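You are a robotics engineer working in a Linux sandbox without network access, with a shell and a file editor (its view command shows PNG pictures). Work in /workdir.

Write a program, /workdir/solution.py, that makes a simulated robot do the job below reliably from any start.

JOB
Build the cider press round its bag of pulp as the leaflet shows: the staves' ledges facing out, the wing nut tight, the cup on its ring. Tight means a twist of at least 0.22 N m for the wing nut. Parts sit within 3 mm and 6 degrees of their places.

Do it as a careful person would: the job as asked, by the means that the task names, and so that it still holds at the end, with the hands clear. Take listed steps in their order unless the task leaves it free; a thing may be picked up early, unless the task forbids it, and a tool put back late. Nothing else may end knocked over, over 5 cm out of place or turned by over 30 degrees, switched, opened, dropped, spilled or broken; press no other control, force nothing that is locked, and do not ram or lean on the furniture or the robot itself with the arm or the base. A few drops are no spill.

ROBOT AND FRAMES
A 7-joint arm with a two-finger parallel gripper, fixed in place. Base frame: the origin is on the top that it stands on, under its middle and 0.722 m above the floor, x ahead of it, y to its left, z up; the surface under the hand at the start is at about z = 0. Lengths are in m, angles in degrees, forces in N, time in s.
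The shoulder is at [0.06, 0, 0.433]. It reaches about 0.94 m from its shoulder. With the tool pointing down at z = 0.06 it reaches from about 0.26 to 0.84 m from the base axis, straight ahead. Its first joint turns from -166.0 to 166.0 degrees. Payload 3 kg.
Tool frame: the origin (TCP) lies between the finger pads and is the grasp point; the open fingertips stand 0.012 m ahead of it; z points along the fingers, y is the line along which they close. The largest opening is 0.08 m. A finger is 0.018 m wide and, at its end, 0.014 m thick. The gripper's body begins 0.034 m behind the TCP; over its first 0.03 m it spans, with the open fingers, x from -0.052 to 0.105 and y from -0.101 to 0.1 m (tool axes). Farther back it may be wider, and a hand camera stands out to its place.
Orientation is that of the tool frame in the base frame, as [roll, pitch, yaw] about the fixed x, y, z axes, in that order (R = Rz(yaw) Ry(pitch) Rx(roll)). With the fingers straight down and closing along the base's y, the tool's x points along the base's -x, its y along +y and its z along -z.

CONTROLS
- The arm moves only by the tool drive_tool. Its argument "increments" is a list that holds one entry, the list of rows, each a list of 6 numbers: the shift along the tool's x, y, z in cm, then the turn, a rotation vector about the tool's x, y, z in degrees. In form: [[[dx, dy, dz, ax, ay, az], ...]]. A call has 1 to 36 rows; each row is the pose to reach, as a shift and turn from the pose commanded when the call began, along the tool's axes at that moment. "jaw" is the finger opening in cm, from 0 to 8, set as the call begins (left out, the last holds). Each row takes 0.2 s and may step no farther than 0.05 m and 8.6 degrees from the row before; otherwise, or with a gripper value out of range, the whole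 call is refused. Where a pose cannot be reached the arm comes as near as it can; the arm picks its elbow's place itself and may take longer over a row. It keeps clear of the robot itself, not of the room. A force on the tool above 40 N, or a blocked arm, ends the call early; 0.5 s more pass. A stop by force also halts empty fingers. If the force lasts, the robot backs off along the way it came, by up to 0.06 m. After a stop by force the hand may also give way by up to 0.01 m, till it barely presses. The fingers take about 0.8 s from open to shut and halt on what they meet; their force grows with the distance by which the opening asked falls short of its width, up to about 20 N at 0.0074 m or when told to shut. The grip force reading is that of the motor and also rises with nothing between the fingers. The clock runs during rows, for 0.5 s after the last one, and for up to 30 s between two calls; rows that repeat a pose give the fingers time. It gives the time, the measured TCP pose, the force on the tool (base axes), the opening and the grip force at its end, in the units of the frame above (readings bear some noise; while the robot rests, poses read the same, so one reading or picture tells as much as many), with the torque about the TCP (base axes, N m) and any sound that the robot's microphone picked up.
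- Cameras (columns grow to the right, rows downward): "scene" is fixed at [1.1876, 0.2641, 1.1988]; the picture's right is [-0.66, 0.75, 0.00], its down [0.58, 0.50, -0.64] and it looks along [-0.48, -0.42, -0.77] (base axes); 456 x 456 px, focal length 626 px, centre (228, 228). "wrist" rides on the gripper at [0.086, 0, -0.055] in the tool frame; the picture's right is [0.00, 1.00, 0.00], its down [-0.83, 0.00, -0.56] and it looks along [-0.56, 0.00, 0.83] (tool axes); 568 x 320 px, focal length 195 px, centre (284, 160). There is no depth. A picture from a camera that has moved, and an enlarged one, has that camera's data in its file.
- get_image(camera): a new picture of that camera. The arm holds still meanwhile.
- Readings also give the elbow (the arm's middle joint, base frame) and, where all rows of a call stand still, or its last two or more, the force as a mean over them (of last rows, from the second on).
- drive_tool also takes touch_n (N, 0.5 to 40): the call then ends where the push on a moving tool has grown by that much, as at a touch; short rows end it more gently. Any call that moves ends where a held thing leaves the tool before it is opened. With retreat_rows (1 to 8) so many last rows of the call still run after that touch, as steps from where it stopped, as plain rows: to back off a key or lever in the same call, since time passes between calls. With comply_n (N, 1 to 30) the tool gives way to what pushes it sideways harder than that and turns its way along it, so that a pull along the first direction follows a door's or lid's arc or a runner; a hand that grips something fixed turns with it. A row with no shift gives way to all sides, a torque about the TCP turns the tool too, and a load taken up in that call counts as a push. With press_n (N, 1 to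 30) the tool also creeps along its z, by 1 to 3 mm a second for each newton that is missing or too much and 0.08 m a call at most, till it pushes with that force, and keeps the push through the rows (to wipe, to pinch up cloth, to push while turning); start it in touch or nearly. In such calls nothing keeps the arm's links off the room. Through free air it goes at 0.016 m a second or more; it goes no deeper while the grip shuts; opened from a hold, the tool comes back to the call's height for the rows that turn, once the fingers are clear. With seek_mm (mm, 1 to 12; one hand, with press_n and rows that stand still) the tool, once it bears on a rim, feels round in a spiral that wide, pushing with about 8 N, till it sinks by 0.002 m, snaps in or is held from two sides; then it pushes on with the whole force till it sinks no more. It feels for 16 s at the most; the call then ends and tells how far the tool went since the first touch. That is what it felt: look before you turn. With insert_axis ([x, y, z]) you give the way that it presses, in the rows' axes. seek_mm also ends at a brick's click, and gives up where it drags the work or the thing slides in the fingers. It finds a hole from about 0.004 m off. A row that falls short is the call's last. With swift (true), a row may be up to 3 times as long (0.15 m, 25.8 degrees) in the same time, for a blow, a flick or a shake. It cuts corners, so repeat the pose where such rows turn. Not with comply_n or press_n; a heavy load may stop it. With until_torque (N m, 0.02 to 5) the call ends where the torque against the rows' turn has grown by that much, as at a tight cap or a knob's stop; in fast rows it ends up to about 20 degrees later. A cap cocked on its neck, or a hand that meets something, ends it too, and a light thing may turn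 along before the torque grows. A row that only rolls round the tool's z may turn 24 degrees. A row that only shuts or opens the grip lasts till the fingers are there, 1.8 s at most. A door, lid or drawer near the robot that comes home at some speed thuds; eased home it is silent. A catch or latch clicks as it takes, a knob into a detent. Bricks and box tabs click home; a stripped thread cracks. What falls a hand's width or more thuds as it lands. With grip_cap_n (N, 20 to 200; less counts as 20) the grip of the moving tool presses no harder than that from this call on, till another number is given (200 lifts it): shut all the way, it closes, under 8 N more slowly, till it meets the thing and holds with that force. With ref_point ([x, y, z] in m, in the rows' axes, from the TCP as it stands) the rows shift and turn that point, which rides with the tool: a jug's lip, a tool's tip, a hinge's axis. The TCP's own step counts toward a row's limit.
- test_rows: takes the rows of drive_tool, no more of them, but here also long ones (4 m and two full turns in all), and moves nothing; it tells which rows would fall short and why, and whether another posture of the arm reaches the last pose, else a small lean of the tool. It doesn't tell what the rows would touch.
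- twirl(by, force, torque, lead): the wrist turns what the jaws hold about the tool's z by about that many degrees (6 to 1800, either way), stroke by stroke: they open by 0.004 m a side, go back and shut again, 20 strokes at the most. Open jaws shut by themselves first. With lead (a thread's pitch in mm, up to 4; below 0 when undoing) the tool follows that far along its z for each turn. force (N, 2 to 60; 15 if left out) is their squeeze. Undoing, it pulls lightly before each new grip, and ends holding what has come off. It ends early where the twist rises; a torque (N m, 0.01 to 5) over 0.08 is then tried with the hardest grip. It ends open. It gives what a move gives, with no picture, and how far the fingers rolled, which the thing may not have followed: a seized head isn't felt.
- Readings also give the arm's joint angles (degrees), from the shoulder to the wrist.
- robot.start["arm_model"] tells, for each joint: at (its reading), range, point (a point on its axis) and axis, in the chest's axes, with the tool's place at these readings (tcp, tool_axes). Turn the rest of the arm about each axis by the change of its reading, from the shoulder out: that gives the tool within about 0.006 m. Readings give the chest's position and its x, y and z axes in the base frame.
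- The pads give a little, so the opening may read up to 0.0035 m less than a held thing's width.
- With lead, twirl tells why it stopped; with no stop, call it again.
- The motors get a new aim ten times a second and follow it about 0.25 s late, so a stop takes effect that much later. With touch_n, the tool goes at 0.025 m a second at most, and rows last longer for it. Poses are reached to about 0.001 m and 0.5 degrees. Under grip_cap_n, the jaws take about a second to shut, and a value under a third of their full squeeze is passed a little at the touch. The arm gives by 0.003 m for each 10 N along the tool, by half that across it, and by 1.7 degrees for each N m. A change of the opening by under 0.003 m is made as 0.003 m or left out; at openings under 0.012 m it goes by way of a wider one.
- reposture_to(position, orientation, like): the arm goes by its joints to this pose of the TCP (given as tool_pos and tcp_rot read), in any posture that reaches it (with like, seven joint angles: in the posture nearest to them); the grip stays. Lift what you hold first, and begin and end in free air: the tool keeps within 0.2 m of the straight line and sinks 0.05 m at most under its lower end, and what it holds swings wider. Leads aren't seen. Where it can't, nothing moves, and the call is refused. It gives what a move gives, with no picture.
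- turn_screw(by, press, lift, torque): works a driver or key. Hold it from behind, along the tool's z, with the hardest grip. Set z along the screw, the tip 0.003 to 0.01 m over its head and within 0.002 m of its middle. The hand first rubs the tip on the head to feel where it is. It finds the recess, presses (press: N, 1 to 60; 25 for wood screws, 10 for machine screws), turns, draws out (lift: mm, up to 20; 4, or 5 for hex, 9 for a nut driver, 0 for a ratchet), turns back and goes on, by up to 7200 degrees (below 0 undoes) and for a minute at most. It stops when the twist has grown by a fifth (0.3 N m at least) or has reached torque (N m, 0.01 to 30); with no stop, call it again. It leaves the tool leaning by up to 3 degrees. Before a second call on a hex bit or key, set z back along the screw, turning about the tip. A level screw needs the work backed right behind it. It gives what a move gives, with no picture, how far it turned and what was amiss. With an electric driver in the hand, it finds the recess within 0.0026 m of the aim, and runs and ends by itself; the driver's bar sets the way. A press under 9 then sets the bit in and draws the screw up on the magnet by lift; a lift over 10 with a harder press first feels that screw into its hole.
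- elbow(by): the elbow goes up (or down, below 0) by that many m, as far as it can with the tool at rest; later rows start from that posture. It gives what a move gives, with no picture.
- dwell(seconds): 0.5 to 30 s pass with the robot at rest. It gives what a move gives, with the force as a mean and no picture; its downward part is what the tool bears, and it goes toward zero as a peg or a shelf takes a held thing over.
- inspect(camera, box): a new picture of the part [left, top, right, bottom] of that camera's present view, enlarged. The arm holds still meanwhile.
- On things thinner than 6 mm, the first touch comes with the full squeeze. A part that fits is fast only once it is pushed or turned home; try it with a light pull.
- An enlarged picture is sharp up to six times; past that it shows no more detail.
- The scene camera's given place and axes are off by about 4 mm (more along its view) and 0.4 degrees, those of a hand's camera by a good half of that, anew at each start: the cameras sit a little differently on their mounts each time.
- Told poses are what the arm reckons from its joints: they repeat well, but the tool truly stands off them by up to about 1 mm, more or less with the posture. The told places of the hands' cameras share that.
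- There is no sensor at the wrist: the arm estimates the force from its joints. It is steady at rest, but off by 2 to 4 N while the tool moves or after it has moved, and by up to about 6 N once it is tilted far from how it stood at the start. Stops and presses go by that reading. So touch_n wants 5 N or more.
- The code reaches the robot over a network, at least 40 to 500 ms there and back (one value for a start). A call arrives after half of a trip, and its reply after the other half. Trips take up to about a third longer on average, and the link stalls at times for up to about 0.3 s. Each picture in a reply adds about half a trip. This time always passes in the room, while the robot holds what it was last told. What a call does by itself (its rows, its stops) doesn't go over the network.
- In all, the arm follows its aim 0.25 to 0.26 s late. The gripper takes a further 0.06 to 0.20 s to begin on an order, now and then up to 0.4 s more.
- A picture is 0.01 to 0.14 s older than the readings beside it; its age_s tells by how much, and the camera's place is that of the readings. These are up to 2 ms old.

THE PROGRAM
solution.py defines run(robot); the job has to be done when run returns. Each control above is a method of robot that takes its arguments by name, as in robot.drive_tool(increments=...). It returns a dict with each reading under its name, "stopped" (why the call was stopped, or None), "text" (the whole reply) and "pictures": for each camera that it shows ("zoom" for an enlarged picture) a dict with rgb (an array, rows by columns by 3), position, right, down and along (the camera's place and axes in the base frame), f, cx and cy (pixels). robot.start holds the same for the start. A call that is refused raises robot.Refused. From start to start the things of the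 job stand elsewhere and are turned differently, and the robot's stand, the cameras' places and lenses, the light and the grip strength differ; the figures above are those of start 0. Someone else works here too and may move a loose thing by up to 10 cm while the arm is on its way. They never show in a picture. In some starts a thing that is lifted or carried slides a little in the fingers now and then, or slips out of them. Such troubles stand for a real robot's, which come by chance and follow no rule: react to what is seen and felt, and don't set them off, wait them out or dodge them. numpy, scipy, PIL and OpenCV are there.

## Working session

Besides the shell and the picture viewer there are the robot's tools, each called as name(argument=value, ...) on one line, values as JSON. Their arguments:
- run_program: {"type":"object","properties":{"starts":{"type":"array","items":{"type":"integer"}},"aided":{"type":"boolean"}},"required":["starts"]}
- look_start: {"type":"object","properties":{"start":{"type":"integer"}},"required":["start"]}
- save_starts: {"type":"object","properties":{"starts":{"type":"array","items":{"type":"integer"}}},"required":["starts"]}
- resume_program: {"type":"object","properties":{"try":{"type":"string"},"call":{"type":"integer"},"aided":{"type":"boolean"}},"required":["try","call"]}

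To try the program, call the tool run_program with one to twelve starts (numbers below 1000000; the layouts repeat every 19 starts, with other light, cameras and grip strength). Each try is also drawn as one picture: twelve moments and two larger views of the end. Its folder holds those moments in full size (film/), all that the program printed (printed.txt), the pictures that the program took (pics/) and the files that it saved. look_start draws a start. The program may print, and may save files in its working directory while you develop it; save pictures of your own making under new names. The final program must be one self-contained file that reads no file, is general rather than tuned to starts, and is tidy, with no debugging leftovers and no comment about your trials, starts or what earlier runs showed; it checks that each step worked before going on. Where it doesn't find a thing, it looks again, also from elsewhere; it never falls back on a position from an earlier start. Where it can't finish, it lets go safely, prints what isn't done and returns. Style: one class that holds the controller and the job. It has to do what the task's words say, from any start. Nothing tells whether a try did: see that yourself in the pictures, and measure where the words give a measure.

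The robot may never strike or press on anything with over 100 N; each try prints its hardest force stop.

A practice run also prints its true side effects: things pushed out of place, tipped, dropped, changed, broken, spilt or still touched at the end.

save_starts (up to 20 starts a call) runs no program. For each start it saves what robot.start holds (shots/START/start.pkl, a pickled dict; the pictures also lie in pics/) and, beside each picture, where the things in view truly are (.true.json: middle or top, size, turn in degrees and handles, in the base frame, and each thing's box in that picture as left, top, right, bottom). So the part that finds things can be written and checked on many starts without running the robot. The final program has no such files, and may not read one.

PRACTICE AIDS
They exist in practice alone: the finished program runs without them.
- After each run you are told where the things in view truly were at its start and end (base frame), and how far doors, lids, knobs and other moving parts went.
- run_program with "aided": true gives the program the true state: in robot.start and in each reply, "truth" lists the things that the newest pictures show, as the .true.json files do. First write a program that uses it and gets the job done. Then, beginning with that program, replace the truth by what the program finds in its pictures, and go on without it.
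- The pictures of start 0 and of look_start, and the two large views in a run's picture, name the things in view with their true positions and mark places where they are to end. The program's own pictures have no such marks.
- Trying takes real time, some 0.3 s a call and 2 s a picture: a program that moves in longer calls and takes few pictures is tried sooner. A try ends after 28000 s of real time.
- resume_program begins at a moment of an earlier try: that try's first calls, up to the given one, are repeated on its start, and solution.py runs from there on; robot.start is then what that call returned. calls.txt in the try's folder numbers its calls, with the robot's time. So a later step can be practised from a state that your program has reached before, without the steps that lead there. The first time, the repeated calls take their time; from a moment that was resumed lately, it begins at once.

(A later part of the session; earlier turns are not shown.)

```bash
cd /workdir; cat dev/dbg.py dev/resume.py tools/res.sh; cat dev/t_hold.py; cat dev/t_anchor.py
```

```text
import pickle, os, time, warnings
warnings.filterwarnings('ignore',message='Gimbal')
np.set_printoptions(suppress=True, linewidth=200, legacy='1.25')
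def _r(x):
    if isinstance(x,(np.ndarray,float,np.floating)): return np.round(x,4 if np.abs(x).max(initial=0)<0.1 else 2)
    if isinstance(x,(list,tuple)): return [_r(y) for y in x]
    return x
import builtins,sys
_live=os.path.basename(os.getcwd())[:3].isdigit()
_out=open('log.txt','w') if _live else sys.stdout
def print(*a,**k):
    if _live and 'file' not in k: builtins.print(*a,file=_out,flush=True)
    builtins.print(*a,**k)
def log(*a):
    builtins.print(*[str(_r(x)).replace('the force on the tool changed by as much as was asked; the commanded pose now lies on the row\'s line, as far along as the tool got','TOUCH') for x in a],file=_out,flush=True)
def show(T):
    return '%s%s'%((T[:3,3]*1000).round(1),Rotation.from_matrix(T[:3,:3]).as_euler('xyz',degrees=True).round(1))
_n=[0]
def log_view(tag,view,things,others):
    if not os.path.basename(os.getcwd())[:3].isdigit(): return
    _n[0]+=1; log('   [view %d]'%_n[0])
    cv2.imwrite('v%03d.png'%_n[0],view.image[...,::-1].astype(np.uint8))
    pickle.dump(dict(tag=tag,view={k:v for k,v in vars(view).items() if k not in('image','blockers')},things=[(t.name,t.pose) for t in things],
        others=[(t.name,t.pose) for t in others if not any(t is x for x in things)],blockers=[b.shape.high[1] for b in view.blockers]),open('v%03d.pk'%_n[0],'wb'))
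_k=[0]
def log_state(job):
    _k[0]+=1
    log('## state',_k[0],'time',job.reply['time'],'cpu %.0f'%time.process_time())
    pickle.dump(dict(mount=job.mount,things=[(t.name,t.pose,[i for i,s in enumerate(LEAFLET) if s is t.seat]) for t in job.things],time=job.reply['time'],
        held=[i for i,t in enumerate(job.things) if t is job.held],hold=job.hold,grip=job.grip,start=dict(arm_model=job.robot.start['arm_model'],pictures=job.robot.start['pictures'])),open('state%02d.pk'%_k[0],'wb'))
def log_swing(job,joints):
    d=np.abs(job.joints-joints).max()
    if d>3: log('   swing off',d,job.joints.round(),joints.round(),job.stopped)
def log_views(tag,views,things,others):
    for v in views[:4]: log_view(tag,v,things,others)
def log_likeness(fits,views):
    if len(views)<3 and views[0].f>400: log('    likeness',[round(t.support,2) for t in fits])
def log_stop(job):
    if job.stopped and 'changed by as much' not in job.stopped and 'torque grew' not in job.stopped: log('  STOP',job.reply['time'],job.stopped,job.width,job.force)
def log_move(job,m,seat):
    if not m.goal: log('== %.0f'%job.reply['time'],seat.name,'DRAG',show(m.thing.pose),'to',show(m.end),m.opening,m.joints[1].round(),job.caution)
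    else: log('== %.0f'%job.reply['time'],seat.name,'seat' if m.goal.seat else 'stage',show(m.thing.pose),'grip',show(m.grip.pose),m.pick.joints[1].round(),m.drop.joints[1].round(),job.caution,'cpu %.0f'%time.process_time())
def log_truth(job,tag=''):
    if 'truth' not in job.robot.start: return
    T=job.robot.get_image(camera='scene')['truth']+job.robot.get_image(camera='wrist')['truth']
    log('  truth',tag,sorted({(t['name'][-7:],*np.round(1000*np.array(t['centre'])).astype(int).tolist(),t.get('yaw')) for t in T if not tag or tag in t['name']},key=str))


def _load(job):
    d=pickle.load(open(open('/workdir/dev/resume.txt').read().strip(),'rb'))
    job.mount=d['mount']; job.things=[]
    for name,at,seat in d['things']:
        t=make_thing(name,at); t.seat=LEAFLET[seat[0]] if seat else None; job.things.append(t)
    job.mat=next(t for t in job.things if t.name=='mat'); job.stand=next(t for t in job.things if t.name=='stand')
    if d['held']: job.held=job.things[d['held'][0]]; job.hold=d['hold']; job.grip=d['grip']
CiderPress.take_stock=_load
_init=CiderPress.__init__
def _init2(job,robot):
    robot.start.update(pickle.load(open(open('/workdir/dev/resume.txt').read().strip(),'rb'))['start']); _init(job,robot)
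CiderPress.__init__=_init2
#!/bin/bash
# res.sh run state : prepares a resume from that state, prints the call number
cd /workdir; R=$(ls -d runs/$1*|head -1); echo /workdir/$R/state$(printf %02d $2).pk > dev/resume.txt
python3 dev/build.py resume $3
T=$(grep "## state $2 " $R/log.txt | awk '{print $5}'); echo $R time $T; grep -F " $T" $R/calls.txt | cut -c1-100 | tail -2
import sys,re; sys.path.insert(0,'/workdir/dev')
from t_views import *
rng=np.random.default_rng(0); np.set_printoptions(precision=1)
res=[]
for run in sorted(glob.glob('runs/019*')):
    L=open(run+'/log.txt').read().split('\n'); anchor=None; fresh=False
    for i,l in enumerate(L):
        if l.startswith('  gripped'): fresh=True
        if 'seated?' in l or l.startswith('== '): anchor=None
        m=re.match(r'  held (.*) change \[(.*?)\] support',l)
        if not m: continue
        n=int(re.search(r'view (\d+)',L[i+1]).group(1)); v,T,O,_=getview(run,n); part=T[0]
        hold=inverse(v.tool)@part.pose
        if fresh: anchor=inverse(twisted(inverse(hold),-np.array(m.group(2).split(),float)/1000)); fresh=False; k=0
        if anchor is None: continue
        k+=1
        at=v.tool@anchor; fits=[refit(make_thing(part.name,at),[v],O,leeway_in_hand(v.tool,at[:3,3],s,w),rng) for s,w in((0.3,0.3),(1.5,2.5))]
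        ch=[1000*twist_between(np.eye(4),inverse(at)@f.pose) for f in fits]
        far=[1000*np.linalg.norm(corners_of(f)-carry(at,part.shape.corners),axis=1).max() for f in fits]
        res.append((part.name,run[9:],n,k,round(fits[0].support,2),round(fits[1].support,2),round(fits[0].support/fits[1].support,2),ch[0][:3],ch[1],np.array(far)))
pickle.dump(res,open('/tmp/hold.pk','wb'))
for name in PARTS:
    R=[r for r in res if r[0]==name]
    if R:
        print(name,len(R),'ratio pct',np.percentile([100*r[6] for r in R],[5,10,25,50,75]),'tight sd',np.std([r[7] for r in R if r[6]>.85],0),np.mean([r[7] for r in R if r[6]>.85],0))
        for r in R:
            if r[6]<0.88 and r[3]<4: print('   ',*r[1:])
import sys; sys.path.insert(0,'/workdir/dev')
from t_views import *
rng=np.random.default_rng(0)
def joint(things,spreads,common,views,others,reach):
    found, blocks = [], []
    origin=things[0].pose[:3,3].copy()
    for (i, thing), (k, view) in product(enumerate(things), enumerate(views)):
        e = edge_profiles(view, thing, [t for t in [*things, *others] if t is not thing], reach)
        if e:
            own = -lever(e, view.pose[:3, 3]) @ np.kron(np.eye(2), view.pose[:3, :3])
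            blocks.append(np.c_[lever(e,origin), np.kron(np.eye(len(things))[i], lever(e, thing.pose[:3, 3])), np.kron(np.eye(len(views))[k], own)])
            found.append(e)
    scale = block_diag(common, *spreads, *[JITTER] * len(views))
    levers = np.concatenate(blocks) @ scale
    offsets, strengths = (np.concatenate(p) for p in zip(*map(edge_peaks, found)))
    noise = np.concatenate([np.full(len(e.mid), 0.15 * MM + 0.3 * e.pixel) for e in found])
    weight = np.concatenate([e.weight for e in found]) / (2 * noise) ** 2
    rows, x = np.arange(len(levers)), np.zeros(len(scale))
    for share in (0.5, 0.4, 0.3, 0.2, 0.15, 0.1):
        width = np.maximum(share * reach, 1.5 * noise)[:, None]
        likely = strengths ** 2 * np.exp(-0.5 * ((offsets - (levers @ x)[:, None]) / width) ** 2)
        best = likely.argmax(1)
        weighted = levers.T * weight * likely[rows, best]
        x = np.linalg.solve(weighted @ levers + np.eye(len(x)), weighted @ offsets[rows, best])
    tw = (scale @ x).reshape(-1, 6)
    M=twisted(things[0].pose,tw[0])@inverse(things[0].pose)
    for thing, twist in zip(things, tw[1:]):
        thing.pose = M@twisted(thing.pose, twist)
def nominal(S,t):
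    best=min(((gap(S@s.pose@tw,t.pose),S@s.pose@tw) for s in LEAFLET if s.name==t.name for tw in s.twins),key=lambda a:a[0][0]+a[0][1]*0.001)
    return best[1] if best[0][0]<0.01 else None
for run in sorted(glob.glob(sys.argv[1])):
    n=len(glob.glob(run+'/v*.pk')); D=[pickle.load(open('%s/v%03d.pk'%(run,k),'rb')) for k in range(1,n+1)]
    A=next(p for nm,p in D[0]['others']+D[0]['things'] if nm=='stand')
    pairs=[k for k in range(1,n) if D[k]['tag']=='seat' and D[k]['things'][0][0]=='wing nut' and D[k-1]['tag']=='stand']
    if not pairs: continue
    print(run)
    for k in pairs[:2]+pairs[-1:]:
        v,T,O,_=getview(run,k); nut=D[k]['things'][0][1]; S=T[0].pose
        out=[(inverse(S)@nut)[:3,3]*1000]
        m=twist_between(A,S); p=carry(S,[0,0,0.07])-carry(A,[0,0,0.07]); A2=twisted(A,np.r_[p[:2],0,0,0,m[5]])
        def riders(nom):
            R=[make_thing(t.name,A2@inverse(S)@(nominal(S,t) if nom and t.name in('stave','hoop') else t.pose)) for t in O if t.name in PARTS and nominal(S,t) is not None]
            return R,[t for t in O if not(t.name in PARTS and nominal(S,t) is not None)]
        for tilt,up in((0.15,0.7),(0.05,0.5)):
            R,rest=riders(0); f=refit(make_thing('stand',A2),[v],R+rest,leeway(1,up,tilt,0.33),rng); out.append((inverse(f.pose)@nut)[:3,3]*1000)
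        for names,sp in((('stave',),leeway(0.6,0.3,0.4,0.5)),(('stave','hoop'),leeway(0.6,0.3,0.4,0.5))):
          for tilt in (0.1,):
            R,rest=riders(1); f=make_thing('stand',A2); use=[t for t in R if t.name in names]
            for reach in (2.5,1.5): joint([f]+use,[STEADY]+[sp if t.name=='stave' else leeway(1.2,0.7,0.7,2) for t in use],leeway(1,0.7,tilt,0.33),[v],[t for t in R if t.name not in names]+rest,reach*MM)
            out.append((inverse(f.pose)@nut)[:3,3]*1000)
        print('  ',k,' '.join('%-20s'%o.round(1) for o in out),'| drift',(1000*(carry(S,[0,0,.21])-carry(A,[0,0,.21]))).round(1))
```

```bash
cd /workdir; export OMP_NUM_THREADS=1 OPENBLAS_NUM_THREADS=1; python3 - <<'E'
import sys; sys.path.insert(0,'/workdir/dev')
from ed import *
sub('p3_vision','mid, half = carry(thing.pose, shape.mid + thing.bevel * shape.inward), shape.half @ thing.pose[:3, :3].T','mid, half = carry(thing.pose, shape.mid), shape.half @ thing.pose[:3, :3].T')
sub('p3_vision','''    mid, half, length = mid[keep], half[keep], 2 * np.linalg.norm(across[keep], axis=1)
    across = unit(across[keep])
''','''    mid = carry(thing.pose, (shape.mid + thing.bevel * shape.inward)[keep])
    half, length, across = half[keep], 2 * np.linalg.norm(across[keep], axis=1), unit(across[keep])
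''')
E
python3 dev/build.py; cat dev/t_views.py | head -30; time python3 dev/t_hold.py 2>&1 | cut -c1-170 | awk '/ratio/{print; n=0; next} {n++; if(n<=7) print}'
```

```text
1958 lines
"""t_views.py run cols scale n1 n2 ... -> pics/views.png"""
import sys; sys.path.insert(0,'/workdir/dev')
from devlib import *
G=load(*ALL); globals().update(G)
def getview(run,n):
    d=pickle.load(open('%s/v%03d.pk'%(run,n),'rb')); v=Record(**d['view']); v.image=cv2.imread('%s/v%03d.png'%(run,n))[...,::-1].astype(np.float32)
    v.blockers=[Record(shape=finger_shape(round(2*(b*1000-27.5))),pose=v.tool) for b in d['blockers']]
    return v,[make_thing(*t) for t in d['things']],[make_thing(*t) for t in d['others']],d['tag']
if __name__=='__main__':
    run=glob.glob('runs/%s*'%sys.argv[1])[0]; ims=[]
    for n in sys.argv[4:]:
        v,T,O,tag=getview(run,abs(int(n))); im=overlay(G,v,T if int(n)>0 else [],T+O,float(sys.argv[3])); cv2.putText(im,n+' '+tag,(4,16),0,.55,(0,255,255),1); ims.append(im)
    grid(ims,int(sys.argv[2]),'pics/views.png')
hoop 46 ratio pct [18.2 28.5 75.  95.  98. ] tight sd [0.2 0.8 0.4] [0.2 0.2 0.3]
    start22 133 2 0.12 0.55 0.22 [ 0.   0.5 -0.2] [  1.2  -0.2  -5.6  -1.7 -67.9   0.7] [ 1.  11.8]
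    start22 135 3 0.14 0.76 0.18 [ 0.   0.4 -0.2] [  1.9  -0.2  -4.1  -1.9 -50.    0.5] [0.8 8.9]
    start23 114 1 0.59 0.81 0.74 [ 0.2  1.3 -0. ] [ 1.  -0.2  1.5 -0.  40.9 -3.8] [3.3 5.4]
    start28 192 2 0.32 0.72 0.45 [0.  0.6 0.7] [  0.8   0.5  -6.8   6.9 -91.9  -3. ] [ 2.8 15.2]
    start28 194 3 0.26 0.72 0.35 [ 0.1 -0.9  0.2] [  1.2  -0.1  -5.6  -0.5 -74.4   1.5] [ 1.9 12.4]
    start29 181 1 0.61 0.85 0.72 [ 0.   0.3 -0. ] [ -0.9  -1.3   1.5   1.8 -44.4  -7.8] [0.9 6.1]
    start29 182 2 0.61 0.86 0.71 [ 0.1  0.6 -0.1] [ -1.1  -1.4   1.4   1.4 -48.2  -8.7] [1.9 6.5]
half plate 76 ratio pct [81.8 86.5 92.  97.  99. ] tight sd [0.5 0.5 0.3] [ 0.2 -0.1 -0.1]
    start21 132 2 0.61 0.74 0.83 [-0.5  1.  -0.3] [-0.4  2.6 -0.3 35.2 -1.8  0.9] [1.3 3.4]
    start22 150 3 0.67 0.85 0.8 [ 0.7  0.3 -0.4] [  0.8   2.4   0.4  44.9 -16.   -5. ] [0.9 3.8]
    start23 144 1 0.63 0.77 0.82 [ 0.1 -0.4  0.4] [ 0.4 -0.5  1.2 -2.7 64.9 -4.6] [0.7 2.7]
    start23 145 2 0.63 0.84 0.75 [ 0.3 -0.6  0.5] [ 0.7 -0.7  1.3 -0.8 65.7 -3.1] [0.9 2.8]
    start27 136 2 0.64 0.86 0.75 [ 0.1  0.2 -0.1] [  0.5   0.1  -2.9   2.7 -86.8   3. ] [0.5 2.6]
    start27 140 1 0.71 0.82 0.87 [ 1.   0.6 -0.4] [  1.    1.5  -0.   -4.5 -17.5   2.4] [1.3 2.1]
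    start29 207 3 0.14 0.16 0.87 [ 0.2  0.2 -0.1] [ 0.4  2.6 -1.8 27.  -5.8 -7.3] [0.6 4. ]
wing nut 32 ratio pct [ 96.5  97.   98.   99.  100. ] tight sd [0.2 0.4 0.2] [-0.   0.1  0. ]
cup 26 ratio pct [66.  70.  78.2 86.5 96.8] tight sd [0.3 0.4 0.4] [-0.  -0.2  0.2]
    start22 260 3 0.49 0.76 0.65 [0.2 0.4 0.4] [-2.9  0.8  0.8 -3.5 -2.1  0.8] [0.8 3.2]
    start24 306 1 0.62 0.71 0.87 [ 0.2 -0.1  0.4] [ 0.7  0.9  0.5 -9.8  1.  -3.5] [0.5 1.6]
    start24 309 3 0.65 0.82 0.79 [ 0.1 -0.1  0.4] [ 0.7  1.6  0.7 -3.3 -3.7  2. ] [0.6 2.1]
    start26 235 1 0.57 0.73 0.78 [ 0.4  0.5 -0.3] [ 0.3 -0.8 -1.7 39.4 -6.9 56. ] [0.8 4.3]
    start26 236 2 0.53 0.67 0.79 [ 0.4  0.6 -0.4] [-0.3 -0.6 -1.9 45.6  0.8 30.7] [1. 4.]
    start26 238 3 0.54 0.7 0.78 [ 0.4  0.6 -0.4] [-0.1 -0.9 -2.1 40.2 -0.5 38.1] [1.  4.3]
    start30 271 2 0.66 0.77 0.85 [ 0.3  0.1 -0.4] [ 0.7  1.3  0.1 31.   0.5 -5.5] [0.8 1.7]
disc 33 ratio pct [ 95.6  97.   97.   98.  100. ] tight sd [0.4 0.3 0.2] [-0.3  0.   0.1]
block 61 ratio pct [90. 93. 95. 98. 99.] tight sd [0.2 0.4 0.2] [-0.   0.1 -0.1]
    start28 244 1 0.65 0.75 0.86 [-0.2  0.6  0.3] [-0.9  0.6  0.4  0.7 -3.4  4.8] [0.8 1.4]
    start29 240 3 0.6 0.69 0.87 [-0.2  0.1 -0.3] [-1.2  0.  -0.6  0.3  2.   0.1] [0.5 1.4]
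stave 448 ratio pct [85. 90. 95. 98. 99.] tight sd [0.4 0.6 0.2] [-0.  -0.   0.1]
    start20 38 3 0.71 0.82 0.87 [-0.5 -0.7  0.6] [ 0.  -0.7  1.3  0.7 -0.9  6.4] [1.1 1.5]
    start21 4 2 0.64 0.74 0.87 [-0.1  0.4  0. ] [-2.8  0.4  0.  -4.4 10.8 10.8] [0.7 3. ]
    start22 47 1 0.4 0.51 0.78 [-1.8  0.2  0. ] [-2.  -0.  -0.1  3.2 -1.1  1.2] [1.8 2.2]
    start22 48 2 0.39 0.6 0.66 [-0.3 -0.4  0.2] [-2.8 -0.4 -1.   1.5 13.9  2.4] [0.5 3. ]
    start22 50 3 0.44 0.78 0.56 [ 0.2 -0.   0.1] [  0.3   0.2   0.3   6.6 -23.9   7.1] [0.2 2.4]
    start22 64 1 0.59 0.73 0.81 [-0.2  0.4  0.1] [-2.2  0.5 -0.1  1.2 15.8  0.3] [0.5 2.3]
    start23 5 2 0.58 0.68 0.84 [ 0.4 -0.5 -0.1] [ 1.8 -0.5  1.  -3.   9.9 -5.2] [0.7 3.1]
real	0m21.924s
user	0m21.298s
sys	0m0.342s
```

```bash
cd /workdir; cat tools/slips.py | head -30; python3 tools/slips.py 019 | cut -c1-220 | head -70
```

```text
import sys,glob,re
for f in sorted(glob.glob('/workdir/runs/%s*/log.txt'%sys.argv[1])):
    L=open(f).read().splitlines()
    for i,l in enumerate(L):
        if 'slipped out' in l:
            j=max(k for k in range(i) if L[k].startswith('=='))
            phase='lineup' if any('stand moved' in x for x in L[j:i]) else 'travel' if any('drop ' in x for x in L[j:i]) else 'lift'
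            st=re.search(r'in row (\d+)',L[i-1]); s=[x for x in L[i:i+12] if 'search' in x]
            m=re.match(r'== (\d+) (\D+) (seat|stage) (\[.*?\]\[.*?\])',L[j])
            print(f.split('/')[3][9:],m.group(1),m.group(2),phase,st.group(1) if st else '-',re.sub(' +',' ',m.group(4)),'->',re.sub(' +',' ',s[0][14:110]) if s else '')
19 335 stave lift 5 [ 488.7 -189. 9. ][ 0. 0. 82.] -> stave 4 [['[627. -33.4 4.3][-119.4 88.2 151.6]', 0.44]] [0.22, 0.28, 0.33, 0.36]
20 476 stave lift 5 [ 38.9 547.4 0. ][ 0. 0. 60.3] -> stave 4 [['[ 40.8 548. 6.5][ 57.4 -90. 0. ]', 0.75]] [0.13]
22 422 stave lift 9 [466.5 407.5 0. ][ 0. 0. 60.7] -> stave 4 [['[467.5 407.6 0. ][ 0. 0. 59.5]', 0.7]] [0.11]
22 1316 cup lift 4 [262.3 -65.6 9. ][ 0. 0. 45.5] -> cup 4 [['[261.9 -64.6 9. ][ 0. 0. -2.1]', 0.72]] [0.11]
23 1079 wing nut travel - [480.4 131.3 220.6][-0.3 -0.1 98.8] -> wing nut 4 [] [0.2, 0.36]
24 105 stave lift 4 [ 840.7 -224.7 9. ][ 0. 0. 165.3] -> stave 3 [['[ 841.2 -225.4 9. ][ 0. 0. 165.7]', 0.7]] [0.25]
24 857 stave lift 5 [586.5 -49.3 0. ][0. 0. 0.] -> stave 4 [['[584.5 -48. 0. ][ 0. 0. -0.5]', 0.78]] [0.26]
24 1194 block lift 8 [ 140.4 -400.4 9. ][ 0. 0. -25.6] -> block 4 [['[ 123.8 -354.3 9. ][ 0. 0. 170.5]', 0.86]] [0.18]
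25 248 stave lift 4 [142.5 412.5 9. ][ 0. 0. 165.4] -> stave 4 [['[143.9 411.7 9. ][ 0. 0. 164.6]', 0.77]] [0.2, 0.31, 0.34, 0.33]
27 658 half plate travel - [ 72.5 500.5 0. ][ 0. 0. 179.8] -> half plate 4 [['[-15.1 607.3 14.5][ -0.2 -1.4 104.6]', 0.46]] [0.16]
28 117 stave lift 9 [597.1 376.2 9. ][ 0. 0. -128.1] -> stave 4 [['[575.1 390.8 25.7][ 95.4 -0.4 -129.2]', 0.84]] [0.24]
28 678 stave lift 4 [485. 349.3 6.5][-87.4 -90. 0. ] -> stave 4 [['[483.5 349.5 6.5][-89.9 -90. 0. ]', 0.73]] [0.24]
28 1009 hoop travel - [696.1 120.9 9. ][ 0. 0. -157.9] -> hoop 4 [['[616.3 151.7 9. ][ 0. 0. 45.7]', 0.79]] [0.13]
29 212 stave lift 4 [249.9 684.9 9. ][ 0. 0. -70.6] -> stave 4 [['[250.5 684.6 9. ][ 0. 0. -71.1]', 0.79]] [0.34]
29 533 stave travel - [ 55.6 572. 6.5][ 74.4 -90. 0. ] -> stave 4 [['[211.1 615.1 15.5][ 88.9 -90. 0. ]', 0.78]] [0.22]
29 819 stave travel 5 [209.2 785.1 15.5][ 89.7 -90. 0. ] -> stave 4 [['[ 40.5 556.3 6.5][ 90. -90. 0.]', 0.83]] [0.18]
29 1139 half plate lift 4 [ 18.8 499.5 0. ][ 0. 0. 59.8] -> half plate 4 [['[ 12.4 498. 0. ][ 0. 0. 62.6]', 0.73]] [0.25]
30 770 stave lift 6 [595.8 485.8 6.5][-119.3 90. 0. ] -> stave 3 [['[594. 484.3 6.5][-126. 90. 0.]', 0.86]] [0.27]
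30 852 stave lift 4 [406.2 349.8 0. ][ 0. -0. -90.4] -> stave 4 [['[405.1 352.4 0. ][ 0. 0. -88.1]', 0.8]] [0.23]
```

```bash
cd /workdir; grep -n -B8 -A6 "does not sit" runs/019_start20/log.txt | cut -c1-230 | head -60; echo; tail -30 runs/019_start25/log.txt | cut -c1-250 | grep -v truth
```

```text
438-   [view 130]
439-  line up [-0.24  0.37  0.36] [-0.42 -0.31 -0.32]
440-  feel None short [ 0.18 -0.2   0.58] force [1.1 0.7 1.1]
441-  seated? [ 0.16  0.51 -3.42]
442-  stand moved [ 0.5  -0.07 -0.06  2.41  0.84 -0.39] support 0.75 112.73
443-   [view 131]
444-   [view 132]
445-  in seat [ -1.6  -0.3 143.4][ 0.1 -0.6  0.3] None [0.44] 74.28
446:Setback: a hoop does not sit as it should.
447-hoop [] []
448-  search near hoop 4 [] [0.66, 0.67]
449-   [view 133]
450-   [view 134]
451-   [view 135]
452-   [view 136]

   swing off 3.34 [  96.   34.    2.  104.  -14.   62. -125.] [ 100.   33.   -1.  104.  -12.   62. -126.] None
    likeness [0.86, 0.48, 0.43, 0.45]
  confirm stave [127.2 526.1  15.9][ 90.    0.  -87.2] moved [0.0009, 0.23] support 0.86 129.02
   [view 234]
== 957 stave stage [127.2 526.1  15.9][ 90.    0.  -87.2] grip [ 0. 10. 70.][180.  50.  90.] [ 94.  49.   4. 113. -69.  47. -24.] [  92.   57.   -1.   87.    2.   86. -180.] 1.0 cpu 163
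  confirm stave [127.4 526.5  13.6][ 91.   -0.1 -87. ] moved [0.0024, 1.01] support 0.77 37.39
   [view 235]
Setback: a part was not where it had been.
   swing off 3.75 [ 130.  -17.  -28.  155.  -51.   32. -187.] [ 134.  -17.  -31.  155.  -52.   32. -186.] None
stave [0.82] []
  search near stave 4 [['[128.  526.6  15.9][ 90.   0. -87.]', 0.82]] [0.82]
   [view 236]
   [view 237]
   [view 238]
   [view 239]
   swing off 3.01 [  95.   22.    4.  111.  -14.   66. -125.] [  98.   21.    1.  112.  -13.   66. -126.] None
   swing off 3.28 [  97.   34.    2.  103.  -14.   62. -125.] [  99.   33.   -1.  104.  -12.   62. -126.] None
    likeness [0.8, 0.46, 0.43, 0.48]
  confirm stave [127.4 526.6  15.9][ 90.   0. -87.] moved [0.0006, 0.0103] support 0.8 129.14
   [view 240]
== 981 stave stage [127.4 526.6  15.9][ 90.   0. -87.] grip [ 0. 10. 70.][180.  50.  90.] [ 94.  49.   5. 113. -69.  47. -24.] [  92.   57.   -1.   87.    2.   86. -180.] 1.0 cpu 167
  confirm stave [127.1 526.7  15.9][ 90.    0.  -86.8] moved [0.0004, 0.25] support 0.73 37.43
   [view 241]
  confirm stave [127.8 526.7  13.4][ 91.9   0.1 -86.9] moved [0.0026, 1.92] support 0.79 75.17
   [view 242]
Setback: a part was not where it had been.
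Stopped: no stave could be brought to its place.
Not done: stave not in its place, hoop not in its place, half plate not in its place, half plate not in its place, block not in its place, block not in its place, disc not in its place, wing nut not in its place, cup not in its place, wing nut not ti
## state 8 time 991.4 cpu 167
```

```bash
cd /workdir; export OMP_NUM_THREADS=1 OPENBLAS_NUM_THREADS=1; python3 - <<'E'
import sys; sys.path.insert(0,'/workdir/dev')
from ed import *
# A: stand anchor
cut('p8_job','    def measure_stand(self','    def measure_held(self','''    def measure_stand(self, across=1.0):
        """Fits the stand, with all that is on it, to a picture from the arm's present posture.

        One picture tells little of its tilt and height: they are kept from when it was seen from all sides.
        """
        view = self.snap(carry(self.stand.pose, TRAY) if self.tool[2, 3] > 0.15 else corners_of(self.stand))
        tray = shift(z=0.07)
        slid = twist_between(self.footing @ tray, self.stand.pose @ tray) * (1, 1, 0, 0, 0, 1)
        for spread in (leeway(across, 0.5, 0.05, across / 3), leeway(4, 0.7, 0.2, 1.5)):
            fit = refit(make_thing("stand", twisted(self.footing @ tray, slid) @ inverse(tray)), [view],
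                        [t for t in self.things if t is not self.stand], spread, self.random)
            log("  stand moved", 1000 * twist_between(self.stand.pose, fit.pose), "support", fit.support, fit.evidence)
            log_view("stand", view, [fit], self.others(self.stand))
            if fit.evidence < 25:
                return
            if fit.support > 0.3:
                self.put(self.stand, fit.pose)
                return
        self.stand.lost = True
        raise Mishap("the stand was not where it had been")

''')
sub('p8_job','''        self.stand.lost = edge_support(self.stand, near, self.others(self.stand))[0] < LIKELY
''','''        self.footing, self.stand.lost = self.stand.pose, edge_support(self.stand, near, self.others(self.stand))[0] < LIKELY
''')
sub('p8_job','''        thing.lost = False
        self.tell_ends(thing)
''','''        thing.lost, self.footing = False, thing.pose if thing is self.stand else self.footing
        self.tell_ends(thing)
''')
sub('p6_control','self.mat = self.stand = None','self.mat = self.stand = self.footing = None')
sub('p6_control','self.held = self.hold = self.grip = None','self.held = self.hold = self.known_hold = self.grip = None')
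# B: hold anchor
cut('p8_job','    def measure_held(self','    # ------------------------------------------------------------ taking','''    def measure_held(self):
        """Measures how the part lies in the fingers; it must not have slid since this was last known.

        One picture tells depth poorly, so the hold that the part was taken in stands till it is clearly beaten.
        """
        part, before = self.held, self.hold
        part.pose = self.tool @ before
        view, fits = self.snap(corners_of(part)), []
        for slide, swivel in ((0.25, 0.3), (1.5, 2.5), (4, 6), (9, 13), (9, 13)):
            at = view.tool @ (before if fits else self.known_hold)
            spread = leeway_in_hand(view.tool, at[:3, 3], slide, swivel)
            fits.append(refit(make_thing(part.name, at), [view], self.others(), spread, self.random))
            if len(fits) > 1 and max(t.support for t in fits) > SURE:
                break
        fit = max(fits, key=lambda t: t.support + 0.11 * (t is fits[0]) + 0.05 * (t is fits[1]))
        log("  held", part.name, "change", 1000 * twist_between(inverse(self.hold), inverse(fit.pose) @ view.tool), "support", [t.support for t in fits], fit.evidence, self.width)
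        log_view("held", view, [fit], self.others())
        part.pose, self.hold = fit.pose, inverse(view.tool) @ fit.pose
        self.known_hold = self.known_hold if fit is fits[0] else self.hold
        if np.greater(gap(inverse(before), inverse(self.hold)), (0.003, 4)).any():
            raise Mishap(f"the {part.name} slid in the fingers")

''')
sub('p8_job','''        self.held, self.grip, self.hold = thing, move.grip, inverse(self.tool) @ thing.pose
''','''        self.held, self.grip, self.hold = thing, move.grip, inverse(self.tool) @ thing.pose
        self.hold = self.known_hold = shift(y=-carry(self.hold, move.grip.contact)[1]) @ self.hold
''')
# C: pecks
cut('p8_job','    def insert(self','    def rolls(self','''    def insert(self, way):
        """Takes the held part down the way, given in the stand's frame, till it is felt to be home.

        Where it bears on a rim it is lifted and tried a little aside, mostly along the camera's line of sight.
        """
        for ahead, aside in PECKS:
            sight = bearing((inverse(self.stand.pose) @ self.aim)[:3, :3] @ (self.hold[:3, 3] - CAMERA[:3, 3]))
            self.line_up(pose((ahead * heading(sight) + aside * heading(sight + 90)) * MM) @ way[0])
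            for place in way[1:-1]:
                self.feel(self.over(place), 0.003, 8)
            home = self.over(way[-1])
            below = pose((self.aim - home)[:3, 3] * (X + Y) * (len(way) < 3) - 0.004 * Z) @ home
            self.feel(below, force=8)
            if 0.003 < (self.tool - home)[2, 3] < 0.55 * (way[-2] - way[-1])[2, 3]:
                self.feel(below, force=10)
            log("  seated?", 1000 * (self.tool[:3, 3] - home[:3, 3]), ahead, aside)
            if gap(self.tool, home)[0] < 0.003 + 0.001 * np.hypot(ahead, aside) / 2 or self.tool[2, 3] < home[2, 3]:
                return
            self.move(*map(self.over, way[-2::-1]), stride=0.005)
        raise Mishap(f"the {self.held.name} would not go home")

''')
sub('p6_control','''PITCH, STROKE''','''PECKS = [(0, 0), (0, 0), (1.2, 0), (-1.2, 0), (0, 1), (0, -1), (2.4, 0), (-2.4, 0), (1.2, 1), (-1.2, -1), (1.2, -1), (-1.2, 1)]
PITCH, STROKE''')
# nut tolerance
sub('p4b_grips','''distance = np.linalg.norm(slip * (1, 1, 0.05 if seat.name == "wing nut" else 0.7))''','''distance = np.linalg.norm(slip * ((0.5, 0.5, 0.05) if seat.name == "wing nut" else (1, 1, 0.7)))''')
# D
sub('p8_job','''[t for t in fits if not any(overlap(t, other) for other in known)], 1, LIKELY)''','''[t for t in fits if not any(overlap(t, other) for other in known if other.name == t.name)], 1, LIKELY)''')
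sub('p8_job','''        self.check_seat(part, likenesses(make_thing(part.name, part.pose)))''','''        self.check_seat(part, [*likenesses(make_thing(part.name, part.pose)), make_thing(part.name, self.stand.pose @ way[-1])])''')
# E
sub('p5_find','''        tilted = refit(make_thing(guess.name, guess.pose), views, known, leeway(4, 5, 7, 6), rng)
        best = tilted if tilted.support > 1.1 * best.support else best''','''        tilted = refit(make_thing(guess.name, guess.pose), views, known, leeway(4, 5, 7, 6), rng)
        best = tilted if tilted.support > 1.15 * best.support and sinking(tilted, mat) < 0.002 else best''')
sub('p5_find','ground(mat, points, -0.002) - points','ground(mat, points, -0.004) - points')
sub('p8_job','''        thing.lost = (fit.support < LIKELY or last < 0.25 and evidence > 20 or sinking(fit, self.mat) > 0.003
                      or np.linalg.norm(middle_of(fit) - middle_of(thing)) > within)''','''        moved = np.linalg.norm(middle_of(fit) - middle_of(thing))
        thing.lost = fit.support < LIKELY or last < 0.25 and evidence > 20 or moved > within''')
sub('p7_plan',''' or any(grip is other for other in self.failed):''',''':''')
sub('p6_control','self.caution, self.failed, self.shunned, self.tight = 1.0, [], [], False','self.caution, self.shunned, self.tight = 1.0, [], False')
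sub('p8_job','move, self.failed, self.shunned, setbacks = None, [], [], 0','move, self.shunned, setbacks = None, [], 0')
sub('p8_job','''                    self.failed.append(move.grip)
''','''                    self.shunned.append(move.thing.pose @ move.grip.pose)
            except Impasse:
                if not self.shunned:
                    raise
                self.shunned = []
''')
sub('resume',"job.stand=next(t for t in job.things if t.name=='stand')","job.stand=next(t for t in job.things if t.name=='stand'); job.footing=d.get('footing',job.stand.pose)")
sub('resume',"job.hold=d['hold']","job.hold=job.known_hold=d['hold']")
sub('dbg',"pickle.dump(dict(mount=job.mount,","pickle.dump(dict(mount=job.mount,footing=job.footing,")
E
python3 dev/build.py; cat dev/t_find.py | head -30; grep -c "not where" runs/019*/log.txt
```

```text
1980 lines
import sys; sys.path.insert(0,'/workdir/dev')
from devlib import *
G=load('p1_geom','dbg','p2_arm','p3_vision','p4_shapes','p5_find','p6_control'); globals().update(G)
np.set_printoptions(suppress=True,precision=2,linewidth=150,legacy='1.25')
for s in map(int,sys.argv[1:]):
    V,W,tr,mat=matsurvey(G,s); t0=time.time(); rng=np.random.default_rng(0)
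    cells=lattice(mat.pose@shift(0,.12),.66,.38,CELL)
    F=find_parts({k:v[0] for k,v in PARTS.items()},V,cells,[mat,make_thing('pedestal',np.eye(4))],mat,rng)
    bad=[]; errs=[]
    for t in tr:
        c=[f for f in F if f.name==t['name']]
        d=[np.linalg.norm(carry(f.pose,f.shape.centre)-t['centre']) for f in c]
        if not d or min(d)>.006: bad.append((t['name'],t['centre'],t['tilt'],min(d or [9]))); continue
        f=c[int(np.argmin(d))]; errs.append(min(d))
        if t['name']=='stave' and t['tilt']<20:
            e=(bearing(f.pose[:3,0])-t['yaw']+180)%360-180
            errs.append(0); print('%.0f'%e,end=' ')
    print('\n==',s,round(time.time()-t0,1),'s',len(F),'max err %.1f'%(1000*max(errs)),bad)
    pickle.dump([(f.name,f.pose) for f in F]+[('mat',mat.pose)],open('data/found%d.pk'%s,'wb'))
runs/019_start19/log.txt:0
runs/019_start20/log.txt:1
runs/019_start21/log.txt:0
runs/019_start22/log.txt:0
runs/019_start23/log.txt:1
runs/019_start24/log.txt:2
runs/019_start25/log.txt:24
runs/019_start26/log.txt:0
runs/019_start27/log.txt:2
runs/019_start28/log.txt:9
runs/019_start29/log.txt:0
runs/019_start30/log.txt:1
```

```bash
cd /workdir; grep -B4 "not where" runs/019_start28/log.txt | grep -v "view\|likeness" | cut -c1-200 | head -40; grep -B6 -A3 "did not get" runs/019_start29/log.txt | cut -c1-260
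```

```text
  confirm stave [576.1 391.   26.8][  96.     0.3 -129.1] moved [0.0015, 0.89] support 0.82 42.5
  confirm stave [576.2 390.9  24.5][  97.4    0.2 -129.2] moved [0.0024, 1.36] support 0.87 79.12
Setback: a part was not where it had been.
--
  confirm stave [575.5 390.8  26.9][  96.1    0.2 -129.3] moved [0.0015, 0.99] support 0.81 42.43
  confirm stave [576.  390.6  24.6][  97.5    0.  -129.2] moved [0.0024, 1.48] support 0.85 77.74
Setback: a part was not where it had been.
--
  confirm stave [575.7 390.9  26.7][  95.9    0.5 -129.2] moved [0.0013, 0.91] support 0.81 42.44
  confirm stave [576.2 390.5  24.4][  97.4   -0.1 -129.3] moved [0.0024, 1.57] support 0.86 78.98
Setback: a part was not where it had been.
--
  confirm stave [575.9 390.6  27. ][  96.1    0.3 -129.3] moved [0.0015, 0.97] support 0.78 42.44
  confirm stave [576.1 390.6  24.4][  97.3   -0.1 -129.3] moved [0.0026, 1.27] support 0.83 79.11
Setback: a part was not where it had been.
--
== 482 stave stage [575.6 390.4  25.5][  95.3   -0.2 -129.2] grip [ 0. 10. 70.][180.  40.  90.] [ 75.  67. -23.  89. -44.  50. -42.] [ -12.   64.   -1.   69.   12.   86. -168.] 1.0 cpu 63
    round stave [0.48 0.35 0.01] [0.0003, 0.0851] 0.8 74.23
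  confirm stave [576.  390.4  24.2][  96.6   -0.2 -129.2] moved [0.0014, 1.34] support 0.8 42.36
Setback: a part was not where it had been.
--
  confirm stave [575.9 390.9  27.2][  96.2    0.4 -129.1] moved [0.0018, 1.13] support 0.81 42.39
  confirm stave [576.4 390.5  24.3][  97.8   -0.1 -129.2] moved [0.0029, 1.68] support 0.85 78.33
Setback: a part was not where it had been.
--
  confirm stave [575.9 390.6  26.9][  96.     0.3 -129.2] moved [0.0013, 0.76] support 0.8 42.48
  confirm stave [576.2 390.6  24.4][  97.4    0.1 -129.2] moved [0.0025, 1.41] support 0.85 79.13
Setback: a part was not where it had been.
--
== 571 stave stage [575.6 390.4  25.5][  95.3   -0.2 -129.2] grip [ 0. 10. 70.][180.  40.  90.] [ 75.  67. -23.  89. -44.  50. -42.] [ -28.   63.   16.   75.   13.   74. -144.] 1.0 cpu 77
    round stave [0.48 0.35 0.01] [0.0003, 0.0702] 0.8 74.22
  confirm stave [576.1 390.7  24.3][  96.3    0.1 -129.3] moved [0.0013, 1.09] support 0.8 42.38
Setback: a part was not where it had been.
--
   swing off 9.74 [ -41.   -4.   24.  156.  -71.  -26. -100.] [-51.  -5.  33. 156. -72. -27. -99.] None
    round block [ 0.39 -0.24  0.01] [0.0015, 1.99] 0.0916 50.03
  confirm block [ 355.1 -211.7    9. ][ 0.   0.  22.1] moved [0.001, 0.0699] support 0.84 33.98
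Setback: a part was not where it had been.
  confirm stave [119.1 762.6   6.5][-16. -90.   0.] moved [0.0012, 178.58] support 0.84 144.62
   [view 2]
   swing off 90.23 [  8. -50. -14. 106. 101. 103. -57.] [ 98. -73. -13. 111.  20.  44. -30.] None
refused [  8.1 -49.8 -14.1 105.9 100.9 103.4 -56.8] [ 56.03 -55.22  15.61  98.11  34.72  72.8  -64.  ] 2
refused [ 33.5 -52.6   0.7 102.2  66.8  87.  -60.1] [ 56.03 -55.22  15.61  98.11  34.72  72.8  -64.  ] 1
refused [ 45.3 -53.8   8.1 100.1  50.4  79.6 -61.8] [ 56.03 -55.22  15.61  98.11  34.72  72.8  -64.  ] 0
Setback: the hand did not get where it was to go: None.
refused [ 44.8 -56.7  14.2  97.8  45.9  78.5 -67.5] [ 31.76 -33.67  18.   122.59  38.29  74.09 -51.75] 2
   swing off 3.4 [ 22. -10.  18. 148.  30.  69. -35.] [ 19. -11.  22. 147.  31.  70. -36.] None
stave [0.77] []
```

```bash
cd /workdir; df -h . | tail -1; du -sh runs; python3 - <<'E'
import sys; sys.path.insert(0,'/workdir/dev')
from ed import *
sub('p6_control','''                aims = np.clip(near + toward * self.random.uniform(0.2, 1), self.limits[0] + 6, self.limits[1] - [6, 6, 6, 16, 6, 6, 6])''','''                aims = np.clip(near + toward * self.random.uniform(0.2, 1), *(self.limits + DETOUR_MARGINS))''')
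sub('p4_shapes','''EASY_POSTURE = np.array([0, -10, 0, 105, 0, 75, 0])
''','''DETOUR_MARGINS = np.array([[6, 50, 6, 6, 6, 6, 6], [-6, -6, -6, -16, -6, -6, -6]])
''')
E
cat > dev/droptest.py <<'E'


def _drops(job):
    job.take_stock(); rng=np.random.default_rng(int(1e4*abs(job.stand.pose[0,3]))+int(job.focal*10)); n=0
    real=job.views_round
    def spy(*a,**k):
        job.last_views=real(*a,**k); return job.last_views
    job.views_round=spy
    order=['half plate']*2+['wing nut','cup','disc','block','hoop']+['stave']*5+['half plate']*2+['wing nut','cup','disc','block']
    for name in order:
        try:
            job.recover(); job.shunned=[]
            c=[t for t in job.loose() if t.name==name and not hasattr(t,'odd')]
            if not c: continue
            c.sort(key=lambda t:getattr(t,'drops',0)+rng.random())
            seat=next(s for s in LEAFLET if s.name==name); part=c[0]; clutter=job.clutter(part); job.caution=1.0
            move=job.best_move(name,site(part.pose),job.seats(seat),clutter) or job.best_move(name,site(part.pose),job.stages(part,seat,job.free_spot(part,clutter),UPRIGHT),clutter)
            if not move: continue
            move.thing=part; job.take(move); share=0
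            if rng.random()<0.8:
                route=job.route(job.joints,move.drop.joints[-1],job.clutter())
                if route:
                    pts=[job.joints]+route; share=rng.uniform(0,len(route)); k=int(share)
                    for p in route[:k]: job.swing_to(p)
                    job.swing_to(pts[k]+(share-k)*(pts[k+1]-pts[k]))
            job.held=None; part.pose=job.tool@job.hold; job.jaws(job.width+0.008); job.robot.dwell(seconds=2); job.above=None
            part.drops=getattr(part,'drops',0)+1; last=part.pose; known=job.others(part)
            found=job.look_near(part,known); views=job.last_views
            T=job.robot.get_image(camera='scene')['truth']+job.robot.get_image(camera='wrist')['truth']
            n+=1
            pickle.dump(dict(name=name,last=last,known=[(t.name,t.pose) for t in known],truth=T,found=[(t.pose,t.support) for t in found],
                views=[dict({k:v for k,v in vars(v).items() if k not in('image','blockers')},png=cv2.imencode('.png',v.image.astype(np.uint8))[1],width=job.width) for v in views]),open('drop%02d.pk'%n,'wb'))
            log('DROP',n,name,show(last),[(show(t.pose),t.support) for t in found])
            if found and found[0].support>0.55:
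                part.pose=found[0].pose
                if part.pose[2,2]<0.9 and name!='stave': part.odd=True
                job.tell_ends(part)
            else: job.things=[t for t in job.things if t is not part]
        except (Mishap,Impasse) as e:
            log('skip',e)
            if job.held: job.held=None; job.jaws(0.08)
            job.things=[t for t in job.things if not t.lost or t is job.stand]
CiderPress.work=_drops
log_view=log_views=lambda *a:None
E
python3 dev/build.py droptest
```

```text
/dev/vda        252G  5.8G   76G   8% /
4.1G	runs
2024 lines
```

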